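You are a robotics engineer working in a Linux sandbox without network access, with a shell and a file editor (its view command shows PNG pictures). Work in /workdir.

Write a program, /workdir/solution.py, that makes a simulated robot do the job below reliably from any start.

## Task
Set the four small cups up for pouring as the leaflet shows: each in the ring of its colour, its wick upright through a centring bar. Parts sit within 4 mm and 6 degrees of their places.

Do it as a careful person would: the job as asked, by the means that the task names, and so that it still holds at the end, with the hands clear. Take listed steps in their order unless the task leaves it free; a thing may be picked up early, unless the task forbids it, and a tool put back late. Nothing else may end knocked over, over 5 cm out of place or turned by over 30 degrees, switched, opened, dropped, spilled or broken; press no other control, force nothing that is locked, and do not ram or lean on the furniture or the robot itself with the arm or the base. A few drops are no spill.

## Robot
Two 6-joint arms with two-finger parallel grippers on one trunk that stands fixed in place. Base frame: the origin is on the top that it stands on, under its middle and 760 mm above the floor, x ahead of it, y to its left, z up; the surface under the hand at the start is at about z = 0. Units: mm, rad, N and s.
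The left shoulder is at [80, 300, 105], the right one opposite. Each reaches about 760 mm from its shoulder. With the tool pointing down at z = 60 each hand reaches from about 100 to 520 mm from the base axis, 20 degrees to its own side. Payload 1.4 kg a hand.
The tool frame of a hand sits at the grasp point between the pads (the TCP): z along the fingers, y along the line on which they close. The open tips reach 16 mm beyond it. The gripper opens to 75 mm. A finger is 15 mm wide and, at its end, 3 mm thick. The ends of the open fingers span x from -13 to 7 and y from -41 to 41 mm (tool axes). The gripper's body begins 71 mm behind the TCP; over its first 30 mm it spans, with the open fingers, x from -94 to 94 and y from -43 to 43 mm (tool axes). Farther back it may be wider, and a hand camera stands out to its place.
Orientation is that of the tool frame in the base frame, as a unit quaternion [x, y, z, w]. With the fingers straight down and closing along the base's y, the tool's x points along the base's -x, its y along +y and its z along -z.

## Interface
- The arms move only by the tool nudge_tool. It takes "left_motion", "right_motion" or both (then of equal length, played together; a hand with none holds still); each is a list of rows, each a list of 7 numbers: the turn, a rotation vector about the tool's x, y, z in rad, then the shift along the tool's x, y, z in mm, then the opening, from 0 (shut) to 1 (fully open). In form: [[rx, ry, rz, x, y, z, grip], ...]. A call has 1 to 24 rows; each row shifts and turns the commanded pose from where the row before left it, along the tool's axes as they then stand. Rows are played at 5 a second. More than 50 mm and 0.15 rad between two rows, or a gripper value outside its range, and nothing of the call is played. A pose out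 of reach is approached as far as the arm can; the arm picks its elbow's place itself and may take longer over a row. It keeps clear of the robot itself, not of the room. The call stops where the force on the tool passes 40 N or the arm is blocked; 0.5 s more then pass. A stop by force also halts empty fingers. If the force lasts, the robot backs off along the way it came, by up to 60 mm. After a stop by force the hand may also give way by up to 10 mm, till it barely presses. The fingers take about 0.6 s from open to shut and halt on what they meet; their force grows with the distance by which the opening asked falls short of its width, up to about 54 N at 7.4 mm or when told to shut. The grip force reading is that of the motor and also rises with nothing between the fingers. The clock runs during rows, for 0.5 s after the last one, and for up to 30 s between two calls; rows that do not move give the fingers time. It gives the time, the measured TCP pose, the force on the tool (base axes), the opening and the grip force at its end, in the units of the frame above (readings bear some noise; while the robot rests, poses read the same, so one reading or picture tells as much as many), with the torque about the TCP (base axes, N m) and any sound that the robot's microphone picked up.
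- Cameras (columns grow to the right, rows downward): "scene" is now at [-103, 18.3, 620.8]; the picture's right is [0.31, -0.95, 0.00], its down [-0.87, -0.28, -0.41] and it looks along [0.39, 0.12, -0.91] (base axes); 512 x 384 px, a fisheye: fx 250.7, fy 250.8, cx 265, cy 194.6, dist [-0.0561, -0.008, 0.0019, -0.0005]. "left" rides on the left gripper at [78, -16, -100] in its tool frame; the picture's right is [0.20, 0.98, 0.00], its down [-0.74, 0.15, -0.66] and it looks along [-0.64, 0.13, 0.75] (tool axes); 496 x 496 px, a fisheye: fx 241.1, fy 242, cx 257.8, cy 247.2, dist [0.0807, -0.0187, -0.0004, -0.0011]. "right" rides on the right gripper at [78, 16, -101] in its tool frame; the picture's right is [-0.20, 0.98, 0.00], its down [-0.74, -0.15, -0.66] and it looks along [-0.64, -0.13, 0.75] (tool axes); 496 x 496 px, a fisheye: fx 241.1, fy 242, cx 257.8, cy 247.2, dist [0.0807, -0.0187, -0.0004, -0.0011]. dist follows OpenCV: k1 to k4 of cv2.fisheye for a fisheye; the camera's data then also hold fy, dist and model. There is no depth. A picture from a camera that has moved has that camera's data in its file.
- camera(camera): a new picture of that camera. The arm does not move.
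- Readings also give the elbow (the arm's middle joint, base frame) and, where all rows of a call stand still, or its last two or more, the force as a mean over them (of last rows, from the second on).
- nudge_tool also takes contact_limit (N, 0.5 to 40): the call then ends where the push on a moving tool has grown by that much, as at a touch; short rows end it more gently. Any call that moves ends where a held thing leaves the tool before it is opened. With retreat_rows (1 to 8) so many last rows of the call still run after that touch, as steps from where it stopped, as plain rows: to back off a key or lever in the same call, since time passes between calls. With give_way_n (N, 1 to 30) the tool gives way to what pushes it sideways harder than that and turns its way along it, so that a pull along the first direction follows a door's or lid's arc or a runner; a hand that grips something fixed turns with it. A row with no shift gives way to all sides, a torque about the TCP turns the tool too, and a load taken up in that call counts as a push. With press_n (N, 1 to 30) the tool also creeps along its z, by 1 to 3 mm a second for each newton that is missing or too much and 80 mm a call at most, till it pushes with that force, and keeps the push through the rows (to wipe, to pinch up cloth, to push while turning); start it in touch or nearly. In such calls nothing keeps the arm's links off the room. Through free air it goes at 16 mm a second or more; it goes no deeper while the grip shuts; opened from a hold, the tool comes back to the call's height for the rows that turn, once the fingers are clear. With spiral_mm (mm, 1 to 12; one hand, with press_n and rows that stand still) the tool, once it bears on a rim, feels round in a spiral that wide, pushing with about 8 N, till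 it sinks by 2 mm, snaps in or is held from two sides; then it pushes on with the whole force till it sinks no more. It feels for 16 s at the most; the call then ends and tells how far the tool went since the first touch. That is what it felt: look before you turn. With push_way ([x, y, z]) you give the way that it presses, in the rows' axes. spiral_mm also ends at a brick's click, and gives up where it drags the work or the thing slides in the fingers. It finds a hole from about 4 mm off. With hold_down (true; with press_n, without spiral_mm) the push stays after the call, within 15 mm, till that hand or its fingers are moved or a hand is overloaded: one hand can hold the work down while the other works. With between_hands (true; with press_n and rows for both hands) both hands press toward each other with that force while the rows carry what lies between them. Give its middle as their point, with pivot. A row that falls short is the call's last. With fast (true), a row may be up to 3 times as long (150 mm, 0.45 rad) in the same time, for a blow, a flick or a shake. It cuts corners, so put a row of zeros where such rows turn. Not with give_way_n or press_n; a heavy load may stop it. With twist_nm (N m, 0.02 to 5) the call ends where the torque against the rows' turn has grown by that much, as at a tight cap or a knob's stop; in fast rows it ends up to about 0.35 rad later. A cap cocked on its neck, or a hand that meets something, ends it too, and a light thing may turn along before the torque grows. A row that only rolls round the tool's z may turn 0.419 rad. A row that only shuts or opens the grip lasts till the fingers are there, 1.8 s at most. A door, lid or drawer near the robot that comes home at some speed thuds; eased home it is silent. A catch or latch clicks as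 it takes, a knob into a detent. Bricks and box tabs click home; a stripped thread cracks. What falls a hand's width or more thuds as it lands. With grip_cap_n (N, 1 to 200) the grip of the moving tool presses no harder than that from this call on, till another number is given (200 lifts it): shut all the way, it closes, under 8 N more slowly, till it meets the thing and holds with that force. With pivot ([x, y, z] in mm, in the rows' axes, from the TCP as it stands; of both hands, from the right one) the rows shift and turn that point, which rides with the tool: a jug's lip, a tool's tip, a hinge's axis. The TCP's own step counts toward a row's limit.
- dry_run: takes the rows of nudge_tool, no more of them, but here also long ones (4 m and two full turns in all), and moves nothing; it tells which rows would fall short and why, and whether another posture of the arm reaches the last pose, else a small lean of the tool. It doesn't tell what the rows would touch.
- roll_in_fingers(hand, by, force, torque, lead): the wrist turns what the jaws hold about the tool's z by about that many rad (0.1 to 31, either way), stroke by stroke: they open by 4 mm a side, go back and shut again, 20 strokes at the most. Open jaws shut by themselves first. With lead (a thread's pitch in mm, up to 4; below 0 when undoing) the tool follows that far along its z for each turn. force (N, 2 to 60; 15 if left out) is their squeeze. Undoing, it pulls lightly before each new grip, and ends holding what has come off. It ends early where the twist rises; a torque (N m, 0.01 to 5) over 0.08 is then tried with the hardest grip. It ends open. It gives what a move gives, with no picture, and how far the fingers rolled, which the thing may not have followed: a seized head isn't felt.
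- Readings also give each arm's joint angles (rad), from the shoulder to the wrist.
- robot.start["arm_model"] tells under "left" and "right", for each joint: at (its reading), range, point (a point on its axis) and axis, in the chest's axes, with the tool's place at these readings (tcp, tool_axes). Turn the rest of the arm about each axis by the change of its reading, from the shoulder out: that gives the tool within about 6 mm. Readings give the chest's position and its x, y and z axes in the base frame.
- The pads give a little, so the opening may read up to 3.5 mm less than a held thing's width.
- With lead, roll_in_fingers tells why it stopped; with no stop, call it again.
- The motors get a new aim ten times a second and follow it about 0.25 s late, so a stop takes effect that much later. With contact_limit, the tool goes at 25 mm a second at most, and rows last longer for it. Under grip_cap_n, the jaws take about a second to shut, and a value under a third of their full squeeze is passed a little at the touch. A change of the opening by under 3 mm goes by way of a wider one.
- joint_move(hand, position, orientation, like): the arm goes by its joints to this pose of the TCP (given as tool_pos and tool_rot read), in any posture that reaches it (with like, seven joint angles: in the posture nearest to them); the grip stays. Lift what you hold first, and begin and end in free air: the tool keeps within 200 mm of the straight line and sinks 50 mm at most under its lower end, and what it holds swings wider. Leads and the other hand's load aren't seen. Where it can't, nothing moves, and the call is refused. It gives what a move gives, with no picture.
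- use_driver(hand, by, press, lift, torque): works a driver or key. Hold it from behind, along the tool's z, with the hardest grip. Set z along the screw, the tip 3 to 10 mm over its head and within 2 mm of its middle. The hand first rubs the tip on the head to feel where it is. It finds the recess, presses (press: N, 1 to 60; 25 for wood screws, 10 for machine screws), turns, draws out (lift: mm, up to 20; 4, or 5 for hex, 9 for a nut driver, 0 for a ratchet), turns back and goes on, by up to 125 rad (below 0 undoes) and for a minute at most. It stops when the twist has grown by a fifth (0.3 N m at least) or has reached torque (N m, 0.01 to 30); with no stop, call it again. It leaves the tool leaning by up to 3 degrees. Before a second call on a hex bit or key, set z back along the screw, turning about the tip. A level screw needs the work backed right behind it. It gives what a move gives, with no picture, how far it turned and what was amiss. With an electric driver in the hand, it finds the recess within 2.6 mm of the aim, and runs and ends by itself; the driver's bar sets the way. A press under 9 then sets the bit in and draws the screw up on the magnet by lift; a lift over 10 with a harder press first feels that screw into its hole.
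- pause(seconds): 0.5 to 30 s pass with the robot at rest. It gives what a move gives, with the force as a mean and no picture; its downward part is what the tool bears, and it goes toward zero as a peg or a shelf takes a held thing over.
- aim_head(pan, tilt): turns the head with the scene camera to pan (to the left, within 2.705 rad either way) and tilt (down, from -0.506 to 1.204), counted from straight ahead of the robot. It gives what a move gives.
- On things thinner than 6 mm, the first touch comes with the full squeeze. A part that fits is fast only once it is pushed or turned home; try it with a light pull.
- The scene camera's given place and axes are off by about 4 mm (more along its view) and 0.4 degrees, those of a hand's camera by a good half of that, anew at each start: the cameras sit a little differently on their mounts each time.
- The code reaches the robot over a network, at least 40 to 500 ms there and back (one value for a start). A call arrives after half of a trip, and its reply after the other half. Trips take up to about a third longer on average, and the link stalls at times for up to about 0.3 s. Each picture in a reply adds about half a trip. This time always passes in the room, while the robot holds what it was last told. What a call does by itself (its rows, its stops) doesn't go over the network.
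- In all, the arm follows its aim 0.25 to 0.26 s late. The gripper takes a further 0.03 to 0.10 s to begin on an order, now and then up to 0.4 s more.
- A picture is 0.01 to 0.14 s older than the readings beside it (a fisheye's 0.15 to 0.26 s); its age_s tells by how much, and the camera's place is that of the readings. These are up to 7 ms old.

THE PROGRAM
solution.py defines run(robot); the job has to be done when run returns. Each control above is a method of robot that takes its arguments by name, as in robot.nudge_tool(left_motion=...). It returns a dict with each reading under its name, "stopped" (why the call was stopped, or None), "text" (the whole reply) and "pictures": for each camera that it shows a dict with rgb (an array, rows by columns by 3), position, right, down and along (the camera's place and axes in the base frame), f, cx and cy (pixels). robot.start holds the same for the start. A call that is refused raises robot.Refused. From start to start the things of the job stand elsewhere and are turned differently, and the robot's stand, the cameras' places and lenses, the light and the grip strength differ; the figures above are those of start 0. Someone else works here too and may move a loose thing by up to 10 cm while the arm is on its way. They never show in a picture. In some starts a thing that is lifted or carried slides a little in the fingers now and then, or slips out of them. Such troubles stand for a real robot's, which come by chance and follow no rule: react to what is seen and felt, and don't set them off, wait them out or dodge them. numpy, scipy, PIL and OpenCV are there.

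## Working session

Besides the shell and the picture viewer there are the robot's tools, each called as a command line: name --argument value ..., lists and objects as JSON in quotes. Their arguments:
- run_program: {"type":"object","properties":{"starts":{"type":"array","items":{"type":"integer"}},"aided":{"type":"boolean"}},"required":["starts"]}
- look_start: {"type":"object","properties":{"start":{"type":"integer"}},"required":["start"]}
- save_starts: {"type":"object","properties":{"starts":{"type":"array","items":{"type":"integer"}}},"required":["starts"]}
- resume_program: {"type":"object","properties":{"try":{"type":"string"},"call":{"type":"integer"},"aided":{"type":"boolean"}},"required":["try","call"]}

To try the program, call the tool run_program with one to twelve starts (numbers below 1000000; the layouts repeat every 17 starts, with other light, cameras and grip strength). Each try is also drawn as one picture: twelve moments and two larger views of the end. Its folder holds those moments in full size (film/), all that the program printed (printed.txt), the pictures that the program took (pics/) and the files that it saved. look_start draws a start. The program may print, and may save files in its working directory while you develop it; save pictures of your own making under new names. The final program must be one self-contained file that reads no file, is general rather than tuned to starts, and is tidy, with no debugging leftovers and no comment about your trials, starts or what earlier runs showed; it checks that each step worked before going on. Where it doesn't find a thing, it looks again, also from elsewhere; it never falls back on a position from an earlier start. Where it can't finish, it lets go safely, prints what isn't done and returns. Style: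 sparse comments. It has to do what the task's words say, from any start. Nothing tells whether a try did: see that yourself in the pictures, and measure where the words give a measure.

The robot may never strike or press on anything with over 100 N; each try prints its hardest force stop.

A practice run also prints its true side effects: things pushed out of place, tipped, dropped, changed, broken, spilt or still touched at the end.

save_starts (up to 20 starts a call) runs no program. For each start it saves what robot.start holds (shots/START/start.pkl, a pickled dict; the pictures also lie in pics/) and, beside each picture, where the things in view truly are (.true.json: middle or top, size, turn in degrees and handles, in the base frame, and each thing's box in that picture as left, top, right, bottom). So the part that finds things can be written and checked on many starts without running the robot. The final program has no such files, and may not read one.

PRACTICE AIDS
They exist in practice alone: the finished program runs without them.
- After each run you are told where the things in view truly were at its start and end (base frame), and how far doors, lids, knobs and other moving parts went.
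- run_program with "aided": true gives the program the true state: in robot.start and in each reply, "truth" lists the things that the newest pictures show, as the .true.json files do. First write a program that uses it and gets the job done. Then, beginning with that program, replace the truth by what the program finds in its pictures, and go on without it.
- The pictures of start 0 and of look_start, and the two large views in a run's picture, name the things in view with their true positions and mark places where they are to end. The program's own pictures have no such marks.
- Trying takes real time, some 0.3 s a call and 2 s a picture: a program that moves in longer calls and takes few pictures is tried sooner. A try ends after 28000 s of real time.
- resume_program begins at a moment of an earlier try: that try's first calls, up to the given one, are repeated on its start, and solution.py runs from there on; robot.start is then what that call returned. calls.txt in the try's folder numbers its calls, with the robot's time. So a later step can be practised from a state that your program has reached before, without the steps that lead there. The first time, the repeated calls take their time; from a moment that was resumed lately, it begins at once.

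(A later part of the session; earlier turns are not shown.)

```bash
cd /workdir; cat src/a_geom.py src/b_view.py src/c_things.py
```

```text
"""Sets four casting cups up for pouring: cups into their rings, then wicks, then centring bars."""
from collections import namedtuple
from contextlib import suppress
from copy import copy
from itertools import product

import cv2
import numpy as np
from scipy.ndimage import gaussian_filter1d
from scipy.optimize import least_squares
from scipy.spatial.transform import Rotation

HANDS = ("left", "right")
SIDE = {"left": 1, "right": -1}
JOINTS = [0, 1, 3, 4, 5, 6]
X, Y, Z = np.eye(3)

# Sizes in mm. The jig's frame lies on its top, with x from the orange ring to the blue one.
RINGS = {"orange": (-1, 1), "blue": (1, 1), "green": (-1, -1), "pink": (1, -1)}
RING_STEP, RING_R, JIG_HALF, JIG_TOP, POCKET, POCKET_R = 47.0, 35.8, 95.0, 28.0, 18.0, 24.6
RIM_R, RIM_Z = 25.0, 1.1
BOARD_HALF, BOARD_TOP = np.array([100.0, 130.0]), 9.0
CUP_H, CUP_FOOT, CUP_MOUTH, CUP_BEAD, CUP_FLOOR = 62.0, 21.0, 29.4, 1.2, 4.0
WICK_H, WICK_R, TAB_R = 85.5, 1.4, 10.0
BAR_L, BAR_W, BAR_H, BOSS_L, BOSS_H, HOLE_R, FUNNEL_R = 37.8, 7.8, 10.7, 23.9, 3.1, 2.5, 5.5


# ---------------------------------------------------------------- geometry

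def unit(v):
    v = np.asarray(v, float)
    return v / (np.linalg.norm(v, axis=-1, keepdims=True) + 1e-12)


def dot(a, b):
    return (a * b).sum(-1)


def pose(rot=(0, 0, 0), pos=(0, 0, 0)):
    """Transforms from rotation vectors and positions; both broadcast."""
    rot, pos = np.broadcast_arrays(np.asarray(rot, float), np.asarray(pos, float))
    T = np.zeros(rot.shape[:-1] + (4, 4))
    T[..., :3, :3] = Rotation.from_rotvec(rot.reshape(-1, 3).copy()).as_matrix().reshape(rot.shape + (3,))
    T[..., :3, 3] = pos
    T[..., 3, 3] = 1
    return T


def shift(pos):
    T = np.zeros(np.shape(pos)[:-1] + (4, 4)) + np.eye(4)
    T[..., :3, 3] = pos
    return T


def turn(axis, degrees):
    return pose(np.radians(degrees)[..., None] * np.asarray(axis, float))


def about(point, T):
    return shift(point) @ T @ shift(-np.asarray(point))


def from_axes(axes, pos):
    u, _, v = np.linalg.svd(np.array(axes, float).T)
    T = shift(pos)
    T[:3, :3] = u @ v
    return T


def inv(T):
    return np.linalg.inv(T)


def rotvec(T):
    return Rotation.from_matrix(T[..., :3, :3]).as_rotvec()


def spin(T, v):
    return np.asarray(v, float) @ np.swapaxes(T[..., :3, :3], -1, -2)


def apply(T, P):
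    P = np.asarray(P, float)
    return spin(T, P) + (T[..., :3, 3] if P.ndim == 1 else T[..., None, :3, 3])


def angle(a, b):
    return np.degrees(np.arccos(np.clip(dot(unit(a), unit(b)), -1, 1)))


def heading(v):
    return np.degrees(np.arctan2(v[..., 1], v[..., 0]))


def align(a, b):
    """The least rotation that takes direction a to direction b."""
    return turn(unit(np.cross(a, b) + 1e-9 * X), angle(a, b))


def gap(P, start, end):
    """Distances of points from a line segment."""
    run = np.subtract(end, start)
    return np.linalg.norm(P - start - np.clip(dot(P - start, run) / dot(run, run), 0, 1)[..., None] * run, axis=-1)


def circle(n):
    a = (np.arange(n) + 0.5) * 2 * np.pi / n
    return np.c_[np.cos(a), np.sin(a), np.zeros(n)]


def grid(*axes):
    return np.stack(np.meshgrid(*axes, indexing="ij"), -1).reshape(-1, len(axes)).astype(float)


def ramp(v, low, high):
    return np.clip((v - low) / (high - low), 0, 1)


def tool_pose(pos, yaw, pitch, roll=0.0):
    """Fingers down, then leaning forward by pitch with the camera behind them."""
    return shift(pos) @ turn(Z, yaw) @ turn(Y, 180 - np.asarray(pitch, float)) @ turn(Z, roll)


class Chain:
    """One arm's kinematics: a vertical joint, three level ones, then the wrist's yaw and roll."""

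    def __init__(self, start, hand):
        model = start["arm_model"][hand]
        chest = from_axes(start["chest axes"], start["chest position"])
        self.limits = np.array(model["range"])[JOINTS]
        self.zero = np.array(model["at"])[JOINTS]
        self.point = apply(chest, np.array(model["point"])[JOINTS])
        self.axis = unit(spin(chest, np.array(model["axis"])[JOINTS]))
        self.tool = chest @ from_axes(model["tool_axes"], model["tcp"])
        level = np.array([0, 0, np.pi / 2, 0, np.pi / 2, 0])
        self.tool, self.point, self.axis = self.links(level)
        self.zero = level
        self.base = self.point[0] * [1, 1, 0]
        self.wrist = np.array([self.point[4, 0], self.point[4, 1], self.point[5, 2]])

    def links(self, q):
        """The tool's pose, and a point and the axis of each joint."""
        steps = pose((np.asarray(q) - self.zero)[..., None] * self.axis)
        steps[..., :3, 3] = self.point - (steps[..., :3, :3] @ self.point[..., None])[..., 0]
        T = np.broadcast_to(np.eye(4), steps.shape[:-3] + (4, 4))
        points, axes = [], []
        for j in range(6):
            points.append(apply(T, self.point[j]))
            axes.append(spin(T, self.axis[j]))
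            T = T @ steps[..., j, :, :]
        return T @ self.tool, np.stack(points, -2), np.stack(axes, -2)

    def forward(self, q):
        return self.links(q)[0]

    def inverse(self, T):
        """Joint angles for tool poses, elbow up; NaN where a pose is out of reach."""
        T = T @ inv(self.tool)
        wrist = apply(T, self.wrist) - self.base
        yaw = np.arctan2(wrist[..., 1], wrist[..., 0])
        local = pose(-yaw[..., None] * Z) @ T
        ahead = local[..., :3, 0]
        pitch = np.arctan2(-ahead[..., 2], ahead[..., 0])
        pitch = np.where(pitch < -np.pi / 2, pitch + 2 * np.pi, pitch)
        swing = np.arcsin(np.clip(ahead[..., 1], -1, 1))
        rest = pose(-swing[..., None] * Z) @ pose(-pitch[..., None] * Y) @ local
        roll = np.arctan2(rest[..., 2, 1], rest[..., 1, 1])
        flat = [complex(p[0] - self.base[0], p[2]) for p in (*self.point[1:4], self.wrist)]
        upper, fore, hand = np.diff(flat)
        goal = np.hypot(wrist[..., 0], wrist[..., 1]) + 1j * wrist[..., 2] - flat[0] - hand * np.exp(-1j * pitch)
        cos = (abs(goal) ** 2 + abs(upper) ** 2 - abs(fore) ** 2) / (2 * abs(goal) * abs(upper))
        lift = np.angle(goal) + np.arccos(np.where(abs(cos) < 0.9999, cos, np.nan))
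        lean = np.angle(upper) - lift
        bend = np.angle(fore) - np.angle(goal - abs(upper) * np.exp(1j * lift))
        sense = np.sign(self.axis[range(6), [2, 1, 1, 1, 2, 0]])
        q = np.stack([yaw, lean, bend - lean, pitch - bend, swing, roll], -1)
        return self.zero + sense * ((q + np.pi) % (2 * np.pi) - np.pi)

    def margin(self, q):
        return np.nan_to_num(np.minimum(q - self.limits[:, 0], self.limits[:, 1] - q).min(-1), nan=-1.0)
# The hand cameras' mounts; by joint, the lead that a command needs over friction, bare and under load,
# and the share of that lead by which the drive gives.
MOUNTS = {"left": pose([-0.5991, -0.4881, 1.3039], [78.2, -16.2, -100.3]),
          "right": pose([-0.5147, -0.6330, 1.6901], [78.2, 16.2, -100.3])}
LEAD = np.array([[9, 4, 2, 24, 16, 17], [0, 25, 26, 15, 15, 0]]) / 1000
GIVE = np.array([-0.33, -0.04, -0.02, -0.05, -0.16, -0.1])
FULL = 75.0

# What the robot keeps apart: balls on the left hand (tool frame, with radii), and rods for the mast and its foot.
BALLS = np.array([[5, 42, 10, 4], [-13, 33, -24, 27], [-78, 49, -64, 20], [3, 64, -61, 6], [-84, 22, -91, 22]])
BALLS = np.vstack([BALLS, BALLS * [1, -1, 1, 1], [[-44, 0, -110, 36], [-42, 0, -174, 36], [83, -20, -116, 17]]])
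MAST = [((36, 0, 0), (-195, 0, 600), 22), ((0, 0, 0), (0, 0, 23), 54)]
CAUTION = 10


def box(low, high, step):
    """Points on the faces of a box."""
    P = grid(*[np.linspace(a, b, int(np.ceil((b - a) / step)) + 1) for a, b in zip(low, high)])
    return P[((P == low) | (P == high)).any(1)]


def hand_parts(hand, width):
    """Convex parts of a hand in its tool frame: two fingers, body, wrist and camera."""
    levels = np.array([16, 11, 6, 0, -7, -14, -22, -30, -38, -46, -54, -62.0])
    backs = np.interp(-levels, [-16, -6, 36, 62], [-3, -13, -47, -92])
    thick = np.interp(-levels, [-16, 14, 55], [3, 7, 24])
    finger = np.vstack([box((b, width / 2, z), (7, width / 2 + t, z), 9) for z, b, t in zip(levels, backs, thick)])
    wrist = np.vstack([circle(16) * 36 + [-44, 0, z] for z in range(-110, -230, -16)])
    camera = box((64, -31, -128), (96, -1, -94), 11) * [1, SIDE[hand], 1]
    return [finger, finger * [1, -1, 1], box((-94, -45, -101), (10, 45, -68), 14), wrist, camera]


# ---------------------------------------------------------------- pictures

class View:
    """A fisheye picture, its camera's pose, its colour maps and the pixels that nothing known hides."""

    def __init__(self, picture, T):
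        self.T = T
        self.holes = []
        self.focal = np.array([picture["f"], picture["fy"]])
        self.middle = np.array([picture["cx"], picture["cy"]])
        self.lens = np.r_[picture["dist"][::-1], 1]
        self.rgb = cv2.GaussianBlur(picture["rgb"].astype(np.float32), (0, 0), 0.5)
        light = self.rgb.mean(-1)
        self.open = cv2.erode(np.float32(cv2.blur(light, (9, 9)) > 6), np.ones((15, 15)))
        red, green, blue = cv2.split(self.rgb / (3 * light[..., None] + 30))
        a, b = red - green, green - blue
        around = cv2.medianBlur(np.uint8(light), 9).astype(np.float32)
        pale = ramp(-np.hypot(a, b), -0.07, -0.035)
        white = pale * ramp(light / (np.percentile(light[self.open > 0], 70) + 1), 0.35, 0.65)
        self.maps = {
            "green": ramp(b - a, 0.12, 0.22) * ramp(-a, 0, 0.04) * ramp(a + b, 0, 0.04),
            "orange": ramp(b, 0.125, 0.19) * ramp(a, -0.02, 0.02),
            "pink": ramp(a - b, 0.035, 0.08) * ramp(-b, -0.01, 0.015) * ramp(a, 0, 0.03) * ramp(-a, -0.26, -0.21),
            "blue": ramp(-a, 0.075, 0.13) * ramp(-b, 0, 0.03) * ramp(b - a, 0.01, 0.04),
            "pale": pale,
            "white": np.float32(white),
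            "slate": ramp(-a - b, -0.04, 0.03),
            "wood": 16 * b,
            "wood spots": 16 * (b - cv2.blur(b, (25, 25))) * (a > 0) * (b > 0.06),
            "thin": 6 * white * np.abs(light - around) / (around + 20),
            "shade": -2 * np.log(light + 15),
        }

    @property
    def eye(self):
        return self.T[:3, 3]

    def project(self, P):
        c = (P - self.eye) @ self.T[:3, :3]
        r = np.hypot(c[..., 0], c[..., 1]) + 1e-9
        t = np.arctan2(r, c[..., 2])
        t *= np.polyval(self.lens, np.minimum(t * t, 2))
        return self.middle + self.focal * c[..., :2] * (t / r)[..., None]

    def rays(self, uv):
        d = (uv - self.middle) / self.focal
        r = t = np.linalg.norm(d, axis=-1, keepdims=True) + 1e-9
        for _ in range(8):
            t = r / np.polyval(self.lens, t * t)
        return spin(self.T, np.concatenate([d * np.sin(t) / r, np.cos(t)], -1))

    def on_level(self, uv, z):
        rays = self.rays(uv)
        return self.eye + rays * ((z - self.eye[2]) / np.minimum(rays[..., 2], -0.02))[..., None]

    def sample(self, image, uv):
        image = self.maps[image] if isinstance(image, str) else image
        n = uv.size // 2
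        table = np.resize(np.float32(uv), (n // 1024 + 1, 1024, 2))
        values = cv2.remap(image, table, None, cv2.INTER_LINEAR)
        return values.reshape((-1,) + image.shape[2:])[:n].reshape(uv.shape[:-1] + image.shape[2:])

    def probe(self, image, P):
        """An image's values at points in the room, and whether the points are in sight."""
        uv = self.project(P)
        return self.sample(image, uv), self.sample(self.open, uv) * ~self.buried(P)

    def buried(self, P):
        """Whether points lie so deep in a round hole that its rim hides them."""
        hidden = np.zeros(P.shape[:-1], bool)
        for middle, radius in self.holes:
            depth = middle[2] - P[..., 2:]
            crossing = P + (self.eye - P) * depth / (self.eye[2] - P[..., 2:])
            hidden |= ((depth[..., 0] > 0) & (np.linalg.norm((P - middle)[..., :2], axis=-1) < radius + 0.5)
                       & (np.linalg.norm(crossing - middle, axis=-1) > radius - 1.5))
        return hidden

    def seen_from(self, T):
        view = copy(self)
        view.T = T
        return view

    def narrowed(self, share):
        """This view as if the room were widened along y, so that what is pressed to that share looks whole."""
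        T = self.T.copy()
        T[1] *= [share, share, share, 1 / share]
        return self.seen_from(T)

    def without(self, parts, margin=2):
        """This view with the outlines of convex parts blanked."""
        view = copy(self)
        view.open = self.open.copy()
        for P in parts:
            P = P[(P - self.eye) @ self.T[:3, 2] > 5]
            if len(P) > 2:
                outline = cv2.convexHull(np.int32(np.round(self.project(P))))
                cv2.fillConvexPoly(view.open, outline, 0)
                cv2.polylines(view.open, [outline], True, 0, 2 * margin)
        return view


def ridge(middle, left, right):
    """How far a colour stands out from both of its neighbours, as a share of their brightness."""
    return np.sqrt(np.maximum(dot(middle - left, middle - right), 0)) / ((left + right).mean(-1) / 2 + 25)


def find_edges(view, P, along, out, cue, reach):
    """For points on a model's edges: the picture's matching edge point, the normal and a weight."""
    uv = view.project(P)
    tangent = unit(view.project(P + 0.1 * along) - uv)
    normal = tangent[:, ::-1] * [1, -1]
    normal *= np.where(dot(view.project(P + 0.1 * out) - uv, normal) < 0, -1, 1)[:, None]
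    steps = np.arange(-reach - 5, reach + 5.1, 0.5)
    line = uv[:, None] + steps[:, None] * normal[:, None]
    rgb = sum(view.sample(view.rgb, line + k * tangent[:, None]) for k in (-1, 0, 1)) / 3
    if cue == "ridge":
        half = np.clip(WICK_R * view.focal[0] / np.linalg.norm(P - view.eye, axis=1).mean(), 0.5, 3)
        rgb = gaussian_filter1d(rgb, half, axis=1)
        gap = int(2 * half + 3.5)
        response = strength = ridge(rgb, np.roll(rgb, gap, 1), np.roll(rgb, -gap, 1))
    else:
        response = np.linalg.norm(gaussian_filter1d(rgb, 1.3, axis=1, order=1), axis=-1)
        strength = 5 * response / (rgb.mean((1, 2))[:, None] + 25)
    strength = strength / (strength + 0.08)
    if cue in view.maps:
        value = view.sample(cue, line)
        strength = strength * ramp(np.roll(value, 4, 1) - np.roll(value, -4, 1), 0.03, 0.35)
    before, after = np.roll(response, 1, 1), np.roll(response, -1, 1)
    clear = view.sample(view.open, line) > 0.9
    strength = strength * (response >= before) * (response > after) * (np.abs(steps) <= reach) * clear
    pick = np.arange(len(P)), np.argmax(strength * np.exp(-(steps / reach) ** 2), 1)
    fine = 0.25 * (before - after)[pick] / np.minimum((before + after - 2 * response)[pick], -1e-6)
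    seen = clear[:, len(steps) // 2]
    return uv + normal * (steps[pick[1]] + np.clip(fine, -0.3, 0.3))[:, None], normal, strength[pick] * seen, seen


Fit = namedtuple("Fit", "T support seen information")


def fit_edges(sights, T, slack, pivot=None, reaches=(6, 4, 3, 2, 2)):
< truncated lines 353-444 >
...= np.eye(4)[None]
    turns = turn(Z, np.arange(0, 360, 15))
    spread = np.array([4, 4, 0, 8, 8, 10])
    sides, slant, skews, shifts = 1, 42, (0,), np.zeros((1, 3))
    T, sure, vague, ring, tries = None, False, False, None, ()

    @property
    def centre(self):
        return apply(self.T, self.middle)

    @property
    def outline(self):
        return apply(self.T, self.hull)

    def squared(self, T):
        """The pose of a leaning round thing, turned about its own axis until its y is level."""
        return T @ turn(Z, heading(T[2, :2])) if T[2, 2] < 0.995 and len(self.turns) > 2 else T

    def likelihood(self, T):
        up = T[..., 2, None, :3]
        return -0.06 * ramp(angle(up, self.rests[:, 2, :3]).min(-1), 0, 10)

    def doubt(self, view, T):
        """What speaks against a find, besides its score and its edges."""
        return 0


def facing(T, view):
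    """Round things turned about their own z so that x points toward the camera, and the camera in that frame."""
    eye = ((view.eye - T[:, :3, 3])[:, None] @ T[:, :3, :3])[:, 0]
    return T @ turn(Z, heading(eye)), np.c_[np.hypot(eye[:, 0], eye[:, 1]), np.zeros(len(eye)), eye[:, 2]]


class Jig(Thing):
    name, seed, middle, spread = "jig", "green", np.zeros(3), np.array([6, 6, 0, 0, 0, 5])
    rings = {colour: RING_STEP * np.array([*corner, 0]) for colour, corner in RINGS.items()}
    hull = box((-JIG_HALF, -JIG_HALF, -JIG_TOP), (JIG_HALF, JIG_HALF, 0), 64)
    spots = rings["green"] + circle(24) * (RING_R - 4)

    def score(self, view, T):
        found = [view.probe(colour, apply(T, at + circle(12) * (RING_R - 4))) for colour, at in self.rings.items()]
        (inner, seen), (outer, also) = (view.probe("shade", apply(T, np.vstack([at + circle(10) * r for at in self.rings.values()])))
                                        for r in (POCKET_R - 3, POCKET_R + 5))
        pockets = (np.tanh(inner - outer) * seen * also).mean(-1)
        return 0.6 * np.mean([(value * seen).mean(-1) for value, seen in found], 0) + 0.5 * pockets

    def edges(self, eye):
        out, sides = circle(40), np.repeat([X, -X, Y, -Y], 12, 0)
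        border = (JIG_HALF - 0.4) * (sides + np.cross(Z, sides) * np.tile(np.linspace(-0.85, 0.85, 12), 4)[:, None])
        groups = [(border - 0.4 * Z, np.cross(Z, sides), sides, None, 0.4)]
        for colour, at in self.rings.items():
            groups += [(at + out * RING_R, np.cross(Z, out), out if colour in ("orange", "green") else -out, "wood", 1.0),
                       (at + out * RIM_R - RIM_Z * Z, np.cross(Z, out), out, "shade", 0.3)]
        return groups


class Board(Thing):
    name, seed, middle, spread = "board", "slate", np.zeros(3), np.array([15, 15, 0, 0, 0, 8])
    hull = box((*-BOARD_HALF, -BOARD_TOP), (*BOARD_HALF, 0), 70)
    spots = grid(np.linspace(-0.8, 0.8, 5), np.linspace(-0.8, 0.8, 5), [0]) * [*BOARD_HALF, 0]
    out = np.repeat([X, -X, Y, -Y], 14, 0)
    border = (out + np.cross(Z, out) * np.tile(np.linspace(-0.92, 0.92, 14), 4)[:, None]) * [*BOARD_HALF, 0]

    def score(self, view, T):
        inner, seen = view.probe("slate", apply(T, np.vstack([self.border[::2] - 7 * self.out[::2], self.spots])))
        outer, also = view.probe("slate", apply(T, self.border[::2] + 9 * self.out[::2]))
        return ((1.5 * inner - 0.5) * seen).mean(-1) - 0.7 * (outer * also).mean(-1)

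    def edges(self, eye):
        return [(self.border, np.cross(Z, self.out), self.out, "slate", 1.0)]


class Cup(Thing):
    middle = CUP_H / 2 * Z
    taper = (CUP_MOUTH - CUP_FOOT) / CUP_H
    rests = turn(Y, [0, 0, 83, 83, 83, 180, 17, 57])
    hull = np.vstack([circle(20) * r + h * Z for r, h in
                      np.linspace((CUP_FOOT + 0.4, 0), (CUP_MOUTH + 0.4, CUP_H), 4)])
    spots = hull[20:60]
    bead = np.stack([np.roll(circle(24), k, 0) * r + h * Z for k in (0, 1) for r in (CUP_MOUTH - 1, CUP_MOUTH + 1)
                     for h in (CUP_H - 2, CUP_H)], 1)
    grasps, prices = joined(*[grasps_at(height * Z, np.arange(-180, 180, 7.5), [-3, 0, 0], price)
                              for height, price in ((47, 0), (36, 0.4), (22, 1.5))],
                            grasps_at(40 * Z, np.arange(-75, 76, 7.5), [1, 0, 9], 2.5))
    opening, parting, force = FULL, FULL, 2.5
    place, hover = -POCKET * Z, POCKET + 12
    stays = [(R, R) for R in (np.eye(4), *turn(Z, np.arange(0, 360, 45)) @ turn(Y, 83))]
    least_score, least_support, least_merit = 0.25, 0.44, 0.5

    def __init__(self, colour):
        self.colour = self.seed = colour
        self.name = colour + " cup"

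    def wall(self, degrees, height):
        out = spin(turn(Z, degrees), X)
        return out * (CUP_FOOT + self.taper * height)[..., None] + height[..., None] * Z, unit(out - self.taper * Z)

    def score(self, view, T):
        T, eye = facing(T, view)
        P, normal = self.wall(*grid([-70, -42, -14, 14, 42, 70], [5, 21, 38, 54]).T)
        tint, seen = view.probe(self.colour, apply(T, P))
        wall = np.maximum(dot(unit(eye[:, None] - P), normal), 0) * (tint - 0.45) * seen
        above = eye[:, 2, None, None] > CUP_H / 2
        P = np.vstack([circle(8), circle(3) * 0.4]) * np.where(above, CUP_MOUTH - 4, CUP_FOOT - 4) + above * CUP_H * Z
        pale, seen = view.probe("pale", apply(T, P))
        end = np.abs(unit(eye[:, None] - P)[..., 2]) * (pale - 0.6) * seen
        return 2.5 * wall.mean(-1) + end.mean(-1) * np.where(above[:, 0, 0], 0.9, 0.5)

    def edges(self, eye):
        out = circle(44)
        along = np.cross(Z, out)
        limit = (CUP_FOOT + self.taper * eye[2]) / (np.hypot(*eye[:2]) + 1e-6)
        front = out @ unit(eye * [1, 1, 0]) > limit + 0.08
        back = out @ unit(eye * [1, 1, 0]) < limit - 0.08
        bead = out * CUP_MOUTH + (CUP_H - CUP_BEAD) * Z
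        side = unit(np.cross(eye - bead, along))
        side *= np.sign(dot(side, out * np.sign(eye[2] - CUP_H) - front[:, None] * Z))[:, None]
        rim, foot = bead + CUP_BEAD * side, out * CUP_FOOT
        groups = [(rim[front], along[front], -side[front], self.colour, 1.0),
                  (foot[front], along[front], -Z, self.colour, 0.7)]
        if eye[2] > CUP_H:
            groups.append((rim[~front], along[~front], side[~front], None, 1.0))
        if eye[2] < 0:
            groups.append((foot[back], along[back], out[back], None, 0.7))
        if abs(limit) < 0.8:
            P, normal = self.wall(*grid(heading(eye) + np.degrees(np.arccos(limit)) * np.array([-1, 1]),
                                        np.linspace(4, 50, 9)).T)
            groups.append((P, unit(Z + self.taper * normal), normal, self.colour, 1.0))
        return groups


class Wick(Thing):
    name, seed, middle = "wick", "thin", WICK_H / 2 * Z
    rests = turn(Y, [0, 0, 0, 95.7])
    spots = np.linspace(10, WICK_H, 20)[:, None] * Z
    hull = np.vstack([circle(12) * TAB_R, *[circle(3) * WICK_R + P for P in spots[::-2]]])
    grasps, prices = joined(grasps_at(73 * Z, np.arange(-30, 61, 5), [2, 0, 8], 0),
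                            grasps_at(80 * Z, np.arange(-60, 61, 7.5), [2, 0, 11], 1),
                            grasps_at(28 * Z, np.r_[-80:-34:5, 35:81:5], [2, 0, 12.8], 1))
    opening, parting, force = 24, 20, 12
    sides, slant = 2, 62
    place, hover = (CUP_FLOOR - POCKET) * Z, CUP_H + 8
    stays = [(np.eye(4), np.eye(4))]
    least_score, least_support, least_merit = 0.45, 0.45, 0.92

    def stripes(self, view, T, heights):
        """The colours on the stem and to both sides of it, and whether the stem is in sight."""
        T, eye = facing(T, view)
        gap = (WICK_R + 2.2 * np.linalg.norm(eye, axis=1) / view.focal[0])[:, None, None] * Y
        found = [view.probe(view.rgb, apply(T, heights[:, None] * Z + k * gap)) for k in (0, -1, 1)]
        return [rgb for rgb, _ in found], found[0][1]

    def tab(self, view, T):
        """How well the tab stands out all round."""
        inner, seen = view.probe(view.rgb, apply(T, circle(8) * (TAB_R - 3)))
        outer = view.probe(view.rgb, apply(T, circle(8) * (TAB_R + 3)))[0]
        return np.sort(np.tanh(np.linalg.norm(inner - outer, axis=-1) / (outer.mean(-1) + 25) / 0.2) * seen)[:, :6].mean(-1)

    def doubt(self, view, T):
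        (_, left, right), _ = self.stripes(view, T[None], self.spots[:, 2])
        uneven = np.median(np.linalg.norm(left - right, axis=-1) / ((left + right).mean(-1) / 2 + 25))
        stem, tab = (view.probe("white", apply(T, P))[0].mean() for P in (self.spots, circle(10) * (TAB_R - 4)))
        return 0.5 * (1 - stem) + 0.3 * (1 - tab * ramp(self.tab(view, T[None])[0], 0.35, 0.75) + ramp(uneven, 0.15, 0.4)
                                         + ramp(angle(T[:3, 2], Z), 5, 12) + ramp(np.linalg.norm(T[:3, 3] - view.eye), 330, 500))

    def score(self, view, T):
        colours, seen = self.stripes(view, T, np.r_[np.linspace(12, WICK_H - 2, 12), WICK_H + 5, WICK_H + 9])
        line = (np.tanh(ridge(*colours) / 0.16) - 0.15) * seen
        return 0.8 * line[:, :12].mean(-1) - 0.15 * line[:, 12:].mean(-1) + 0.35 * self.tab(view, facing(T, view)[0])

    def edges(self, eye):
        across, out = unit(np.cross(eye, Z)), circle(24)
        return [(np.linspace(14, WICK_H - 3, 24)[:, None] * Z, Z, across, "ridge", 1.0),
                (WICK_H * Z[None] - unit(eye * [1, 1, 0]) * WICK_R / 2, across, Z, None, 3.0),
                (out * TAB_R + 0.3 * Z, np.cross(Z, out), out, None, 0.6)]


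class Stub(Wick):
    """The end of a wick that stands out over its bar."""

    def edges(self, eye):
        stem, tip, _ = super().edges(eye)
        return [(np.linspace(WICK_H - 16, WICK_H - 3, 12)[:, None] * Z, *stem[1:]), tip]


class Bar(Thing):
    name, seed, middle = "bar", "wood spots", np.array([0, 0, 6.0])
    rests = turn(X, [0, 0, 0, 0, 90, 180])
    spots = grid(np.linspace(-34, 34, 18), [-3, 3], [7])
    profile = np.array([[-BAR_L, 0, BAR_H], [BAR_L, 0, BAR_H], [BAR_L, 0, BOSS_H], [BOSS_L, 0, BOSS_H],
                        [BOSS_L, 0, 0], [-BOSS_L, 0, 0], [-BOSS_L, 0, BOSS_H], [-BAR_L, 0, BOSS_H]])
    hull = np.vstack([grid(np.linspace(-BAR_L, BAR_L, 9), [-BAR_W, BAR_W], [BOSS_H, BAR_H]),
                      grid(np.linspace(-BOSS_L, BOSS_L, 7), [-BAR_W, BAR_W], [0])])
    turns = turn(Z, [0, 180])
    grasps, prices = joined(*[grasps_at([5 + 8.5 * np.tan(np.radians(pitch)) + aside, 0, 2], [pitch],
                                        [7 if pitch >= 0 else 5.5, 0, 16 if pitch >= 0 else 18], abs(aside) / 12)
                              for pitch in np.arange(-10, 46, 5) for aside in (0, -14, 12, -28, 20)])
    edgewise = grasps_at([-3, 0, 1], np.arange(0, 41, 8), [7, 0, 16], 0.5)
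    grasps, prices = joined((grasps, prices), *[(shift(6 * Z) @ R @ G, price) for R, (G, price) in zip(
        turn(X, -90) @ turns, [edgewise] * 2)])
    opening, parting, force = 32, 25, 15
    skews, shifts = (0, -15, 15), grid([-2, 0, 2], [0], [-3, 0])
    place, hover = (CUP_H - POCKET - BOSS_H) * Z, WICK_H + CUP_FLOOR + BOSS_H - CUP_H + 9
    stays = [(R @ turn(X, tip), R) for R in turn(Z, np.arange(0, 360, 30)) for tip in (0, 33)]
    least_score, least_support, least_merit = 0.5, 0.42, 0.9

    def doubt(self, view, T):
        return 0.3 * ramp(angle(T[:3, 2], Z), 70, 180) + 0.3 * ramp(np.linalg.norm(T[:3, 3] - view.eye), 330, 500)

    def score(self, view, T):
        eye = unit(((view.eye - apply(T, self.middle))[:, None] @ T[:, :3, :3]))
        across = unit(np.cross(eye, X))
        blur = 1.6 * np.linalg.norm(view.eye - T[:, :3, 3], axis=1)[:, None, None] / view.focal[0] + 0.5
        half = (np.abs(across) @ [0, BAR_W, 4.8])[..., None]
        axis = np.linspace(-32, 32, 8)[:, None] * X + 6.3 * Z
        ends = np.array([[-1], [1]]) * X
        stretch = blur / np.maximum(np.linalg.norm(eye[..., 1:], axis=-1, keepdims=True), 0.3) + 3 * np.abs(eye[..., :1])
        steps = []
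        for P, out, gap in ((axis + across * half, across, blur), (axis - across * half, -across, blur),
                            (ends * BAR_L + 7 * Z, ends, stretch)):
            inner, seen = view.probe("wood", apply(T, P - gap * out))
            outer, also = view.probe("wood", apply(T, P + gap * out))
            steps.append((np.tanh(2 * (inner - outer)) * seen * also).mean(-1))
        face = np.where(eye[..., 2:] > 0, BAR_H, 0) * Z
        shade, seen = view.probe("shade", apply(T, face + np.array([0, -10, 10])[:, None] * X))
        hole = np.tanh(shade[:, 0] - shade[:, 1:].max(-1)) * seen.min(-1) * ramp(np.abs(eye[:, 0, 2]), 0.1, 0.4)
        return 0.2 * (steps[0] + steps[1]) + 0.2 * np.minimum(steps[0], steps[1]) + 0.25 * steps[2] + 0.3 * hole

    def edges(self, eye):
        corners = self.profile
        runs = np.roll(corners, -1, 0) - corners
        normals = unit(np.cross(runs, Y))
        lines = [(corner + k * BAR_W * Y, run, normal, k * Y)
                 for corner, run, normal in zip(corners, runs, normals) for k in (-1, 1)]
        lines += [(corners[i] - BAR_W * Y, 2 * BAR_W * Y, normals[i], normals[i - 1]) for i in (0, 1, 2, 4, 5, 7)]
        rows = []
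        for start, run, first, second in lines:
            count = int(np.ceil(np.linalg.norm(run) / 3.5))
            rows += [(start + run * (i + 0.5) / count, unit(run), first, second) for i in range(count)]
        P, along, first, second = np.swapaxes(rows, 0, 1)
        sight = unit(eye - P)
        way = np.abs(P + np.arange(2, 20, 2)[:, None, None] * sight - BAR_H * Z)
        sunk = (P + np.arange(2, 20, 2)[:, None, None] * sight)[..., 2] < BAR_H
        hidden = (sunk & (way[..., 1] < BAR_W) & (way[..., 0] < BAR_L)
                  & (way[..., 2] < np.where(way[..., 0] < BOSS_L, BAR_H, BAR_H - BOSS_H))).any(0)
        one, two = dot(sight, first), dot(sight, second)
        outline = (one * two < 0) & ~hidden
        crease = (np.minimum(one, two) > 0.2) & ~hidden
        out = circle(14)
        groups = [(P[outline], along[outline], (first + second)[outline], cue, weight) for cue, weight in (("wood", 0.3), (None, 0.7))]
        groups.append((P[crease], along[crease], first[crease], None, 0.3))
        if abs(unit(eye - self.middle)[2]) > 0.25:
            hole, near = out * HOLE_R + BAR_H * Z if eye[2] > 0 else out * FUNNEL_R, out @ unit(eye * [1, 1, 0]) > -0.1
            groups += [(hole[~near], np.cross(Z, out[~near]), out[~near], "shade", 0.8),
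                       (hole[near], np.cross(Z, out[near]), -out[near], "wood", 0.8)]
        return groups


class Fingers(Thing):
    """The outer edges and ends of the open fingers, by which a camera's place on its hand is found."""
    middle = np.zeros(3)
    edge = np.linspace([8.4, 38.6, 13], [8.4, 43.2, -12], 12)
    end = np.array([[5.6, 39.0, 16]])

    def edges(self, eye):
        along = unit(self.edge[-1] - self.edge[0])
        return [group for k in (1, -1) for group in (
            (self.edge * [1, k, 1], along * [1, k, 1], k * Y, "shade", 1.0),
            (self.end * [1, k, 1], Y, Z, "shade", 4.0))]
```

```bash
cd /workdir; sed -n 168,250p src/b_view.py; sed -n 1,22p src/c_things.py
```

```text
Fit = namedtuple("Fit", "T support seen information")


def fit_edges(sights, T, slack, pivot=None, reaches=(6, 4, 3, 2, 2)):
    """Fits a pose to edges in pictures.

    sights lists (thing, its pose in the fitted frame, view); slack is T's spread in mm and in degrees about pivot.
    """
    pivot = apply(T, sights[0][0].middle) if pivot is None else pivot
    scale = np.r_[slack[:3], np.radians(slack[3:])]

    def moved(x):
        return about(pivot, pose((x * scale)[..., 3:], (x * scale)[..., :3])) @ T

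    x = np.zeros(6)
    for reach in reaches:
        matches = []
        for thing, seat, view in sights:
            now = moved(x) @ seat
            for P, along, out, cue, weight in thing.edges(apply(inv(now), view.eye)):
                bare = ~view.buried(apply(now, P))
                if bare.any():
                    along, out = (spin(now, np.broadcast_to(v, P.shape)[bare]) for v in (along, out))
                    uv, normal, *rates = find_edges(view, apply(now, P[bare]), along, out, cue, reach)
                    weights = weight * np.linalg.norm(np.cross(along, unit(apply(now, P[bare]) - view.eye)), axis=1)
                    matches.append((view, apply(seat, P[bare]), uv, normal, weights * np.array([*rates, bare[bare]])))
        if not matches:
            return Fit(T, 0.0, 0.0, np.zeros((6, 6)))
        strength, seen, weights = np.hstack([match[-1] for match in matches])
        for _ in range(3):
            tries = moved(x + np.vstack([np.zeros(6), 1e-3 * np.eye(6)]))
            errors = np.hstack([dot(view.project(apply(tries, P)) - uv, normal) for view, P, uv, normal, _ in matches])
            J = (errors[1:] - errors[0]) / 1e-3
            trust = strength / (1 + (errors[0] / (0.5 * reach)) ** 2) ** 2 / (0.35 * reach) ** 2
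            information = (J * trust) @ J.T + np.eye(6)
            x = x - np.linalg.solve(information, (J * trust) @ errors[0] + x)
    support = (strength * np.exp(-errors[0] ** 2)).sum() / (seen.sum() + 1e-6)
    return Fit(moved(x), support, seen.sum() / weights.sum(), information / np.outer(scale, scale))


def fit_one(thing, views, T, slack, **options):
    return fit_edges([(thing, np.eye(4), view) for view in views], T, slack, **options)


def climb(thing, views, T, spread, rng, settle=lambda T: T, keep=120, rounds=9):
    """Improves the most promising of many poses by random steps; returns them best first, with scores."""
    def rate(T):
        return sum(thing.score(view, T) for view in views) / len(views) + thing.likelihood(T)

    T = T[np.argsort(-rate(T))[:keep]]
    for k in range(rounds):
        x = rng.normal(size=(len(T), 24, 6)) * (rng.random((len(T), 24, 6)) < 0.6) * spread * 0.78 ** k
        x[:, 0] = 0
        tries = settle(about(apply(T, thing.middle)[:, None], pose(np.radians(x[..., 3:]), x[..., :3])) @ T[:, None])
        scores = rate(tries.reshape(-1, 4, 4)).reshape(len(T), -1)
        T, scores = tries[np.arange(len(T)), scores.argmax(1)], scores.max(1)
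    order = np.argsort(-scores)
    return T[order], scores[order]


def propose(thing, view, near, radius, rng, settle, count):
    """Resting poses that put some point of a thing on pixels that look like it."""
    weight = np.clip(view.maps[thing.seed] - 0.25, 0, 0.5) * view.open
    uv = np.argwhere(weight > 0)[:, ::-1]
    close = np.linalg.norm(view.on_level(uv, thing.middle[2])[:, :2] - near[:2], axis=1) < radius + 60
    if not close.any():
        return np.zeros((0, 4, 4))
    chance = np.float64(weight[weight > 0][close])
    uv = rng.choice(uv[close], count, p=chance / chance.sum())
    T = turn(Z, rng.uniform(0, 360, count)) @ rng.choice(thing.rests, count)
    spots = rng.choice(thing.spots, count)[:, None]
    for _ in range(3):
        P = apply(T, spots)[:, 0]
        T[:, :3, 3] += view.on_level(uv, P[:, 2]) - P
        T = settle(T)
    return T[np.linalg.norm(apply(T, thing.middle)[:, :2] - near[:2], axis=1) < radius]
# ---------------------------------------------------------------- things

def grasps_at(point, pitches, contact, price):
    """Tool poses in a thing's frame that put a point of the tool on a point of the thing, and their prices."""
    return tool_pose(point, 0, pitches) @ shift(-np.asarray(contact, float)), np.full(len(pitches), price)


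def joined(*tables):
    return tuple(map(np.concatenate, zip(*tables)))


class Thing:
    """A model: middle, hull, resting poses, a coarse score in a picture and edges for a fine fit.

    A loose thing also has grasps with prices, turns that leave it the same, skews that closing jaws take up,
    openings before and after a grip, the grip's force, its place in a ring, the height to hover over that, the
    number and slant of the views that show it there, stays: ways to let go of it, each with how it then lies,
    and shifts from which fits of it in the fingers begin.
    """
    rests = np.eye(4)[None]
    turns = turn(Z, np.arange(0, 360, 15))
    spread = np.array([4, 4, 0, 8, 8, 10])
```

```bash
cd /workdir; cat src/d_arm.py src/e_room.py
```

```text
# ---------------------------------------------------------------- arms

class Setback(Exception):
    """A step did not work; the job goes on from what the cameras show."""


class Arm:
    """An arm whose readings are corrected by a calibration and whose commands run ahead of its friction."""

    def __init__(self, robot, hand):
        self.robot, self.hand = robot, hand
        self.chain = Chain(robot.start, hand)
        self.mount = MOUNTS[hand]
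        self.errors = np.array([np.zeros(6), np.zeros(6), GIVE])
        self.gains = np.array([-np.ones(6), np.ones(6)])
        self.opening = FULL
        self.read(robot.start)
        self.command = self.reading
        self.home = self.chain.inverse(tool_pose(self.chain.base + [20, 250 * SIDE[hand], 215], 85 * SIDE[hand], 20))
        self.other, self.adrift, self.caution = None, False, CAUTION

    def read(self, reply):
        self.reading = np.array(reply[self.hand + "_joint angles"])[JOINTS]
        self.width = reply[self.hand + "_width"]

    def load(self, q):
        T, points, axes = self.chain.links(q)
        return dot(np.cross(apply(T, [-30, 0, -110])[..., None, :] - points, -Z), axes) / 400

    def bend(self, q, errors=None):
        """True joint angles minus the motors' ones: an offset and a sag under the hand's weight."""
        offset, sag, _ = self.errors if errors is None else errors
        return offset + sag * self.load(q)

    def motors_for(self, q):
        return q - self.bend(q - self.bend(q))

    @property
    def motors(self):
        return self.reading + self.errors[2] * (self.command - self.reading)

    @property
    def joints(self):
        return self.motors + self.bend(self.motors)

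    @property
    def tool(self):
        return self.chain.forward(self.joints)

    @property
    def holds(self):
        return self.width > self.opening + 0.7

    def clearance(self, q):
        """How far the hand and wrist stay from the rest of the robot, with the other arm at home."""
        T, points, _ = self.chain.links(q)
        hand = apply(T, BALLS[:, :3] * [1, SIDE[self.hand], 1])
        balls, radii = np.concatenate([hand, points[..., 3:5, :]], -2), np.r_[BALLS[:, 3], 52, 52]
        rods = MAST + [(*self.other.chain.links(self.other.home - self.other.errors[0])[1][1:3], 56)]
        rods += [(arm.chain.base + [0, 73, 35], arm.chain.base + [0, -73, 35], 41) for arm in (self, self.other)]
        own = gap(hand, points[..., 1:2, :], points[..., 2:3, :]) - BALLS[:, 3] - 45
        return np.min([own.min(-1)] + [(gap(balls, a, b) - radii - radius).min(-1) for a, b, radius in rods], 0)

    def solve(self, T):
        """Joint angles for tool poses, and their margin to the limits, a stretched elbow and the robot itself."""
        q = self.chain.inverse(T)
        motors = q - self.errors[0]
        margin = np.array(np.min([self.chain.margin(motors) - 0.04, self.chain.margin(q), np.nan_to_num(q[..., 2]) - 0.42], 0))
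        some = margin > -0.1
        if some.any():
            margin[some] = np.minimum(margin[some], (self.clearance(motors[some]) - self.caution) / 100)
        return q, margin

    def dare(self):
        """For lack of a way, lets the hand come a little nearer to the rest of the robot."""
        self.caution = max(self.caution - 4, 2)

    def outline(self, q):
        """Convex parts that cover the whole arm."""
        T, points, _ = self.chain.links(q)
        points[0] = self.chain.base
        ball = 52 * unit(box((-1, -1, -1), (1, 1, 1), 1))
        links = [np.vstack([a + ball, b + ball]) for a, b in zip(points, points[1:])]
        return links + [apply(T, P) for P in hand_parts(self.hand, self.width)]

    def play(self, rows, **options):
        for first in range(0, len(rows), 24):
            try:
                reply = self.robot.nudge_tool(**{self.hand + "_motion": rows[first:first + 24]}, **options)
            except self.robot.Refused as refusal:
                self.adrift = True
                raise Setback(refusal)
            self.read(reply)
            if reply["stopped"]:
                self.command = self.reading
                raise Setback(f"the {self.hand} arm stopped: {reply['stopped']}")
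            if "out of reach" in reply["text"]:
                self.command, self.adrift, self.caution = self.reading, True, min(self.caution + 3, 19)
                raise Setback(f"the {self.hand} arm fell short")

    def anchor(self):
        """After a row that fell short the commanded pose is unknown; a move to where the hand is settles it."""
        self.command, T = self.reading, self.chain.forward(self.reading)
        with suppress(self.robot.Refused):
            self.read(self.robot.joint_move(hand=self.hand, position=T[:3, 3].tolist(), like=np.insert(self.reading, 2, 0).tolist(),
                                            orientation=Rotation.from_matrix(T[:3, :3]).as_quat().tolist()))
            self.adrift = False

    def grip(self, *openings, **options):
        self.opening = openings[-1]
        self.play([[0] * 6 + [float(opening / FULL)] for opening in openings], **options)

    def release(self, opening):
        """Opens by small steps at first, so that nothing springs away."""
        self.grip(*np.minimum(self.width + np.array([3.5, 7, 10.5, 15, FULL, FULL]), max(opening, self.width)))

    def spaced(self, path, step):
        """Joint angles along a path, about step mm apart and closer at its ends."""
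        T = self.chain.forward(path)
        lengths = np.maximum(np.linalg.norm(np.diff(T[:, :3, 3], axis=0), axis=1),
                             330 * np.abs(np.diff(path, axis=0)).max(1))
        way = np.r_[0, np.cumsum(lengths + 1e-6)]
        t = np.linspace(0, 1, int(np.ceil(way[-1] / step)) + 1)
        t = 0.4 * t + 0.6 * t * t * (3 - 2 * t)
        return np.stack([np.interp(t * way[-1], way, column) for column in path.T], 1)

    def move(self, *legs, opening=None):
        """Follows legs, each true joint angles and a step in mm a row, slowing between them."""
        if self.adrift:
            self.anchor()
        legs = [leg for leg in legs if len(leg[0])] or [(self.joints, 10)]
        at, lead, commands = self.motors, self.command - self.motors, [self.command]
        for path, step in legs:
            aims = self.spaced(np.vstack([at, self.motors_for(np.atleast_2d(path))]), step)
            moving = np.ptp(aims, axis=0) > 0.0012
            friction = LEAD[0] + LEAD[1] * np.abs(self.load(aims))
            lead = np.clip(lead, *0.6 * self.gains * friction[0])
            for i, way in enumerate(np.diff(aims, axis=0) * moving):
                lead = np.select([way < 0, way > 0], self.gains * friction[i + 1], lead)
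                commands += [at + np.clip(lead, *0.8 * self.gains * friction[0])] * (i == 0) + [aims[i + 1] + lead]
            at = aims[-1]
        self.opening = self.opening if opening is None else opening
        self.command = commands[-1]
        self.play(self.rows(commands + commands[-1:]))
        felt = np.clip((self.command - self.motors) / friction[-1], -1.9, 1.9)
        self.gains += 0.55 * (felt - self.gains) * [way < 0, way > 0]

    def rows(self, commands):
        rows = []
        for a, b in zip(commands, commands[1:]):
            for parts in range(1, 9):
                T = self.chain.forward(np.linspace(a, b, parts + 1))
                D = inv(T[:-1]) @ T[1:]
                steps = np.c_[rotvec(D), D[:, :3, 3], np.full(parts, self.opening / FULL)]
                if np.linalg.norm(steps[:, :3], axis=1).max() < 0.147 and np.linalg.norm(steps[:, 3:6], axis=1).max() < 49:
                    break
            rows += steps.tolist()
        return rows

    def line(self, target):
        """Joint angles on the straight way to a tool pose."""
        T = self.tool
        t = np.linspace(0, 1, 7)[1:, None]
        way = pose(t * rotvec(target @ inv(T))) @ pose(rotvec(T))
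        way[:, :3, 3] = T[:3, 3] + t * (target - T)[:3, 3]
        q, margin = self.solve(way)
        if margin.min() < -0.04:
            raise Setback(f"out of the {self.hand} arm's reach")
        return q

    def miss(self, target, point):
        return apply(self.tool, point) - apply(target, point)

    def aim(self, target, point, tolerance):
        """Small moves until a point of the tool is where the target pose puts it, or rests just above that."""
        for count in range(6):
            if count == 2:
                target = shift(np.clip(self.miss(target, point)[2], 0, 4) * Z) @ target
            if np.linalg.norm(self.miss(target, point) * [1, 1, 0.6]) < tolerance + 0.1 * count:
                return
            self.move((self.line(target), 8))

    def rise(self, T, heights, way=Z, point=np.zeros(3), aside=0):
        """Joint angles above a tool pose, as far as the arm reaches; where it must, the tool leans out about a point."""
        leans = np.arange(0, 56, 1.5)
        side = np.cross(unit((T[:3, 3] - self.chain.base) * [1, 1, 0]), Z)
        q, margin = self.solve(shift(heights[:, None] * way + aside)[:, None] @ about(apply(T, point), turn(side, leans)) @ T)
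        path, lean = [], 0
        for options, fits in zip(q, margin > np.minimum(heights / 600 - 0.02, 0.05)[:, None]):
            if not fits[lean:lean + 8].any():
                break
            lean += np.argmax(fits[lean:])
            path.append(options[lean])
        return np.reshape(path, (-1, 6))

    def ascent(self, T, heights):
        """Like rise, but slanting away from the arm's base where the hand would else come too near the arm."""
        out = unit((T[:3, 3] - self.chain.base) * [1, 1, 0])
        paths = [self.rise(T, heights, aside=slope * np.maximum(heights - 20, 0)[:, None] * out) for slope in (0, 0.3, 0.6)]
        return max(paths, key=lambda path: min(len(path), np.sum(T[2, 3] + heights < 200)))

    def look(self):
        view = View(self.robot.camera(camera=self.hand)["pictures"][self.hand], self.tool @ self.mount)
        return view, view.without([apply(self.tool, P) for P in hand_parts(self.hand, self.width)[:4]], 3)


def whitening(fit, eye):
    """Weighs a pose's error, taken in its own frame, by the spread of its fit and the sway of the camera."""
    axes = np.kron(np.eye(2), fit.T[:3, :3])
    sway = 0.0025 * np.vstack([np.cross(np.eye(3), fit.T[:3, 3] - eye).T, np.eye(3)])
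    spread = 2 * inv(fit.information) + sway @ sway.T + np.diag([0.3] * 3 + [0] * 3)
    return np.linalg.cholesky(inv(axes.T @ spread @ axes)).T


def calibrate(arms, shots, jig):
    """Fits both arms' errors and the jig's pose to pictures of the jig.

    shots holds for each arm: readings, commands, and the jig's fit in the camera's frame with its whitening.
    """
    spread = np.r_[[0.04] * 6, 0.001, 0.015, 0.015, 0.035, 0.015, 0.005, 0.1, [0.04] * 3, 0.08, 0.08, [0.005] * 3, [0.6] * 3]

    def unpack(x):
        fitted = []
        for arm, v in zip(arms, x[3:].reshape(len(arms), -1) * spread):
            fitted.append((arm.errors + v[:18].reshape(3, 6), about(12 * Z, pose(v[18:21], v[21:])) @ arm.mount))
        return shift([6 * x[0], 6 * x[1], 0]) @ jig @ turn(Z, 2 * x[2]), fitted

    def residuals(x):
        T, fitted = unpack(x)
        parts = [x]
        for arm, (errors, mount), own in zip(arms, fitted, shots):
            reading, command, seen, whiten = map(np.array, zip(*own))
            q = reading + errors[2] * (command - reading)
            miss = inv(T) @ arm.chain.forward(q + arm.bend(q, errors)) @ mount @ seen
            parts.append((whiten @ np.c_[miss[:, :3, 3], rotvec(miss)][..., None]).ravel())
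        return np.concatenate(parts)

    result = least_squares(residuals, np.zeros(3 + len(arms) * len(spread)), loss="soft_l1", f_scale=3)
    jig, fitted = unpack(result.x)
    for arm, (errors, mount) in zip(arms, fitted):
        arm.errors, arm.mount = errors, mount
    return jig
# ---------------------------------------------------------------- height maps

CELL, CORNER, CELLS = 2.0, np.array([-200.0, -950.0]), np.array([500, 950])


def lookup(heights, P):
    i = np.clip(((P[..., :2] - CORNER) / CELL + 0.5).astype(int), 0, CELLS - 1)
    return heights[i[..., 0], i[..., 1]]


def raster(parts, floor):
    """A height map of convex parts, each painted over the earlier ones at the height of its top."""
    heights = np.full(CELLS, floor, np.float32)
    for P in parts:
        outline = cv2.convexHull(np.int32(np.round((P[:, 1::-1] - CORNER[::-1]) / CELL * 16)))
        cv2.fillConvexPoly(heights, outline, float(P[:, 2].max()), shift=4)
    return heights


def disc(radius):
    return cv2.getStructuringElement(cv2.MORPH_ELLIPSE, (2 * radius + 1,) * 2)


def clutter_in(view, known):
    """How high unknown things may rise. The table is what no sharp edge in the view cuts off from a known thing."""
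    view = view.without([thing.outline for thing in known], 4)
    smooth = np.log(cv2.medianBlur(cv2.morphologyEx(view.rgb, cv2.MORPH_CLOSE, disc(1)), 5) + 15)
    slope = np.hypot(*(np.linalg.norm(cv2.Sobel(smooth, -1, k, 1 - k), axis=-1) for k in (0, 1))) / 8
    edges = cv2.dilate(np.uint8((slope > 0.06) & (view.open > 0)), disc(5))
    regions = cv2.connectedComponents(1 - edges, connectivity=4)[1]
    u, v = np.int32(np.clip(view.project(np.array([thing.centre for thing in known])), 0, np.array(edges.shape[::-1]) - 1)).T
    odd = 1 - cv2.dilate(np.uint8(np.isin(regions, regions[v, u]) & (regions > 0)), disc(6))
    odd = np.float32(cv2.morphologyEx(odd, cv2.MORPH_OPEN, disc(2)))
    P = grid(*[CORNER[k] + CELL * np.arange(0, CELLS[k], 2) for k in (0, 1)], [0])
    inside = [view.probe(odd, P + z * Z)[0] > 0.5 for z in range(0, 300, 15)]
    heights = 15 * np.cumprod(inside, 0).sum(0).reshape(CELLS // 2)
    return cv2.dilate(np.float32(heights).repeat(2, 0).repeat(2, 1), disc(3))


def way_up(T):
    """The direction nearest to straight up in which the fingers slide off what is between them."""
    return unit(Z - T[..., 2, 1, None] * T[..., :3, 1])


class Room:
    """What a hand has to keep clear of."""

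    def __init__(self, parts, floor, clutter):
        heights = raster(sorted(parts, key=lambda P: P[:, 2].max()), floor)
        self.low = floor + BOARD_TOP + 3
        self.near, self.wide, self.far = (cv2.dilate(heights, disc(radius)) for radius in (1, 3, 8))
        self.clutter = clutter

    def intrusion(self, P):
        return (lookup(self.clutter, P) > np.maximum(P[..., 2], 0)).mean(-1)

    def rate(self, arm, tools, opening, hover, slant):
        """Costs of tool poses: infinite out of reach, in collision or with the jaws slanted by more than slant."""
        flat = tools.reshape(-1, 4, 4)
        costs = np.full(len(flat), np.inf)
        fit = np.flatnonzero((flat[:, 2, 2] < -0.25) & (np.abs(flat[:, 2, 1]) < np.sin(np.radians(slant))))
        if len(fit):
            q, margin = arm.solve(flat[fit])
            margin = np.minimum(margin, arm.solve(shift(hover * way_up(flat[fit])) @ flat[fit])[1])
            fit, q, margin = fit[margin > 0], q[margin > 0], margin[margin > 0]
        parts = hand_parts(arm.hand, opening)
        fingers, hand = np.vstack(parts[:2]), np.vstack(parts[2:])
        for first in range(0, len(fit), 1000):
            some = slice(first, first + 1000)
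            T = flat[fit[some]]
            P, Q = apply(T, fingers), apply(T, hand)
            gap = np.minimum((P[..., 2] - lookup(self.near, P)).min(1), (Q[..., 2] - lookup(self.wide, Q)).min(1) - 7)
            P = np.hstack([P, Q])
            beside = lookup(self.far, P)
            cost = (np.minimum(40 * (ramp(beside - P[..., 2], -12, 0) * (beside > self.low)).mean(1), 2.5)
                    + 30 * self.intrusion(P) + 2 * ramp(-gap, -1, 2) + 1.5 * ramp(-margin[some], -0.12, 0)
                    + (angle(T[:, :3, 2], -Z) / 42) ** 3 + 3 * np.abs(T[:, 2, 1]) + 0.25 * np.abs(q[some, 5]))
            costs[fit[some]] = np.where(gap > -2.5, cost, np.inf)
        return costs.reshape(tools.shape[:-2])
```

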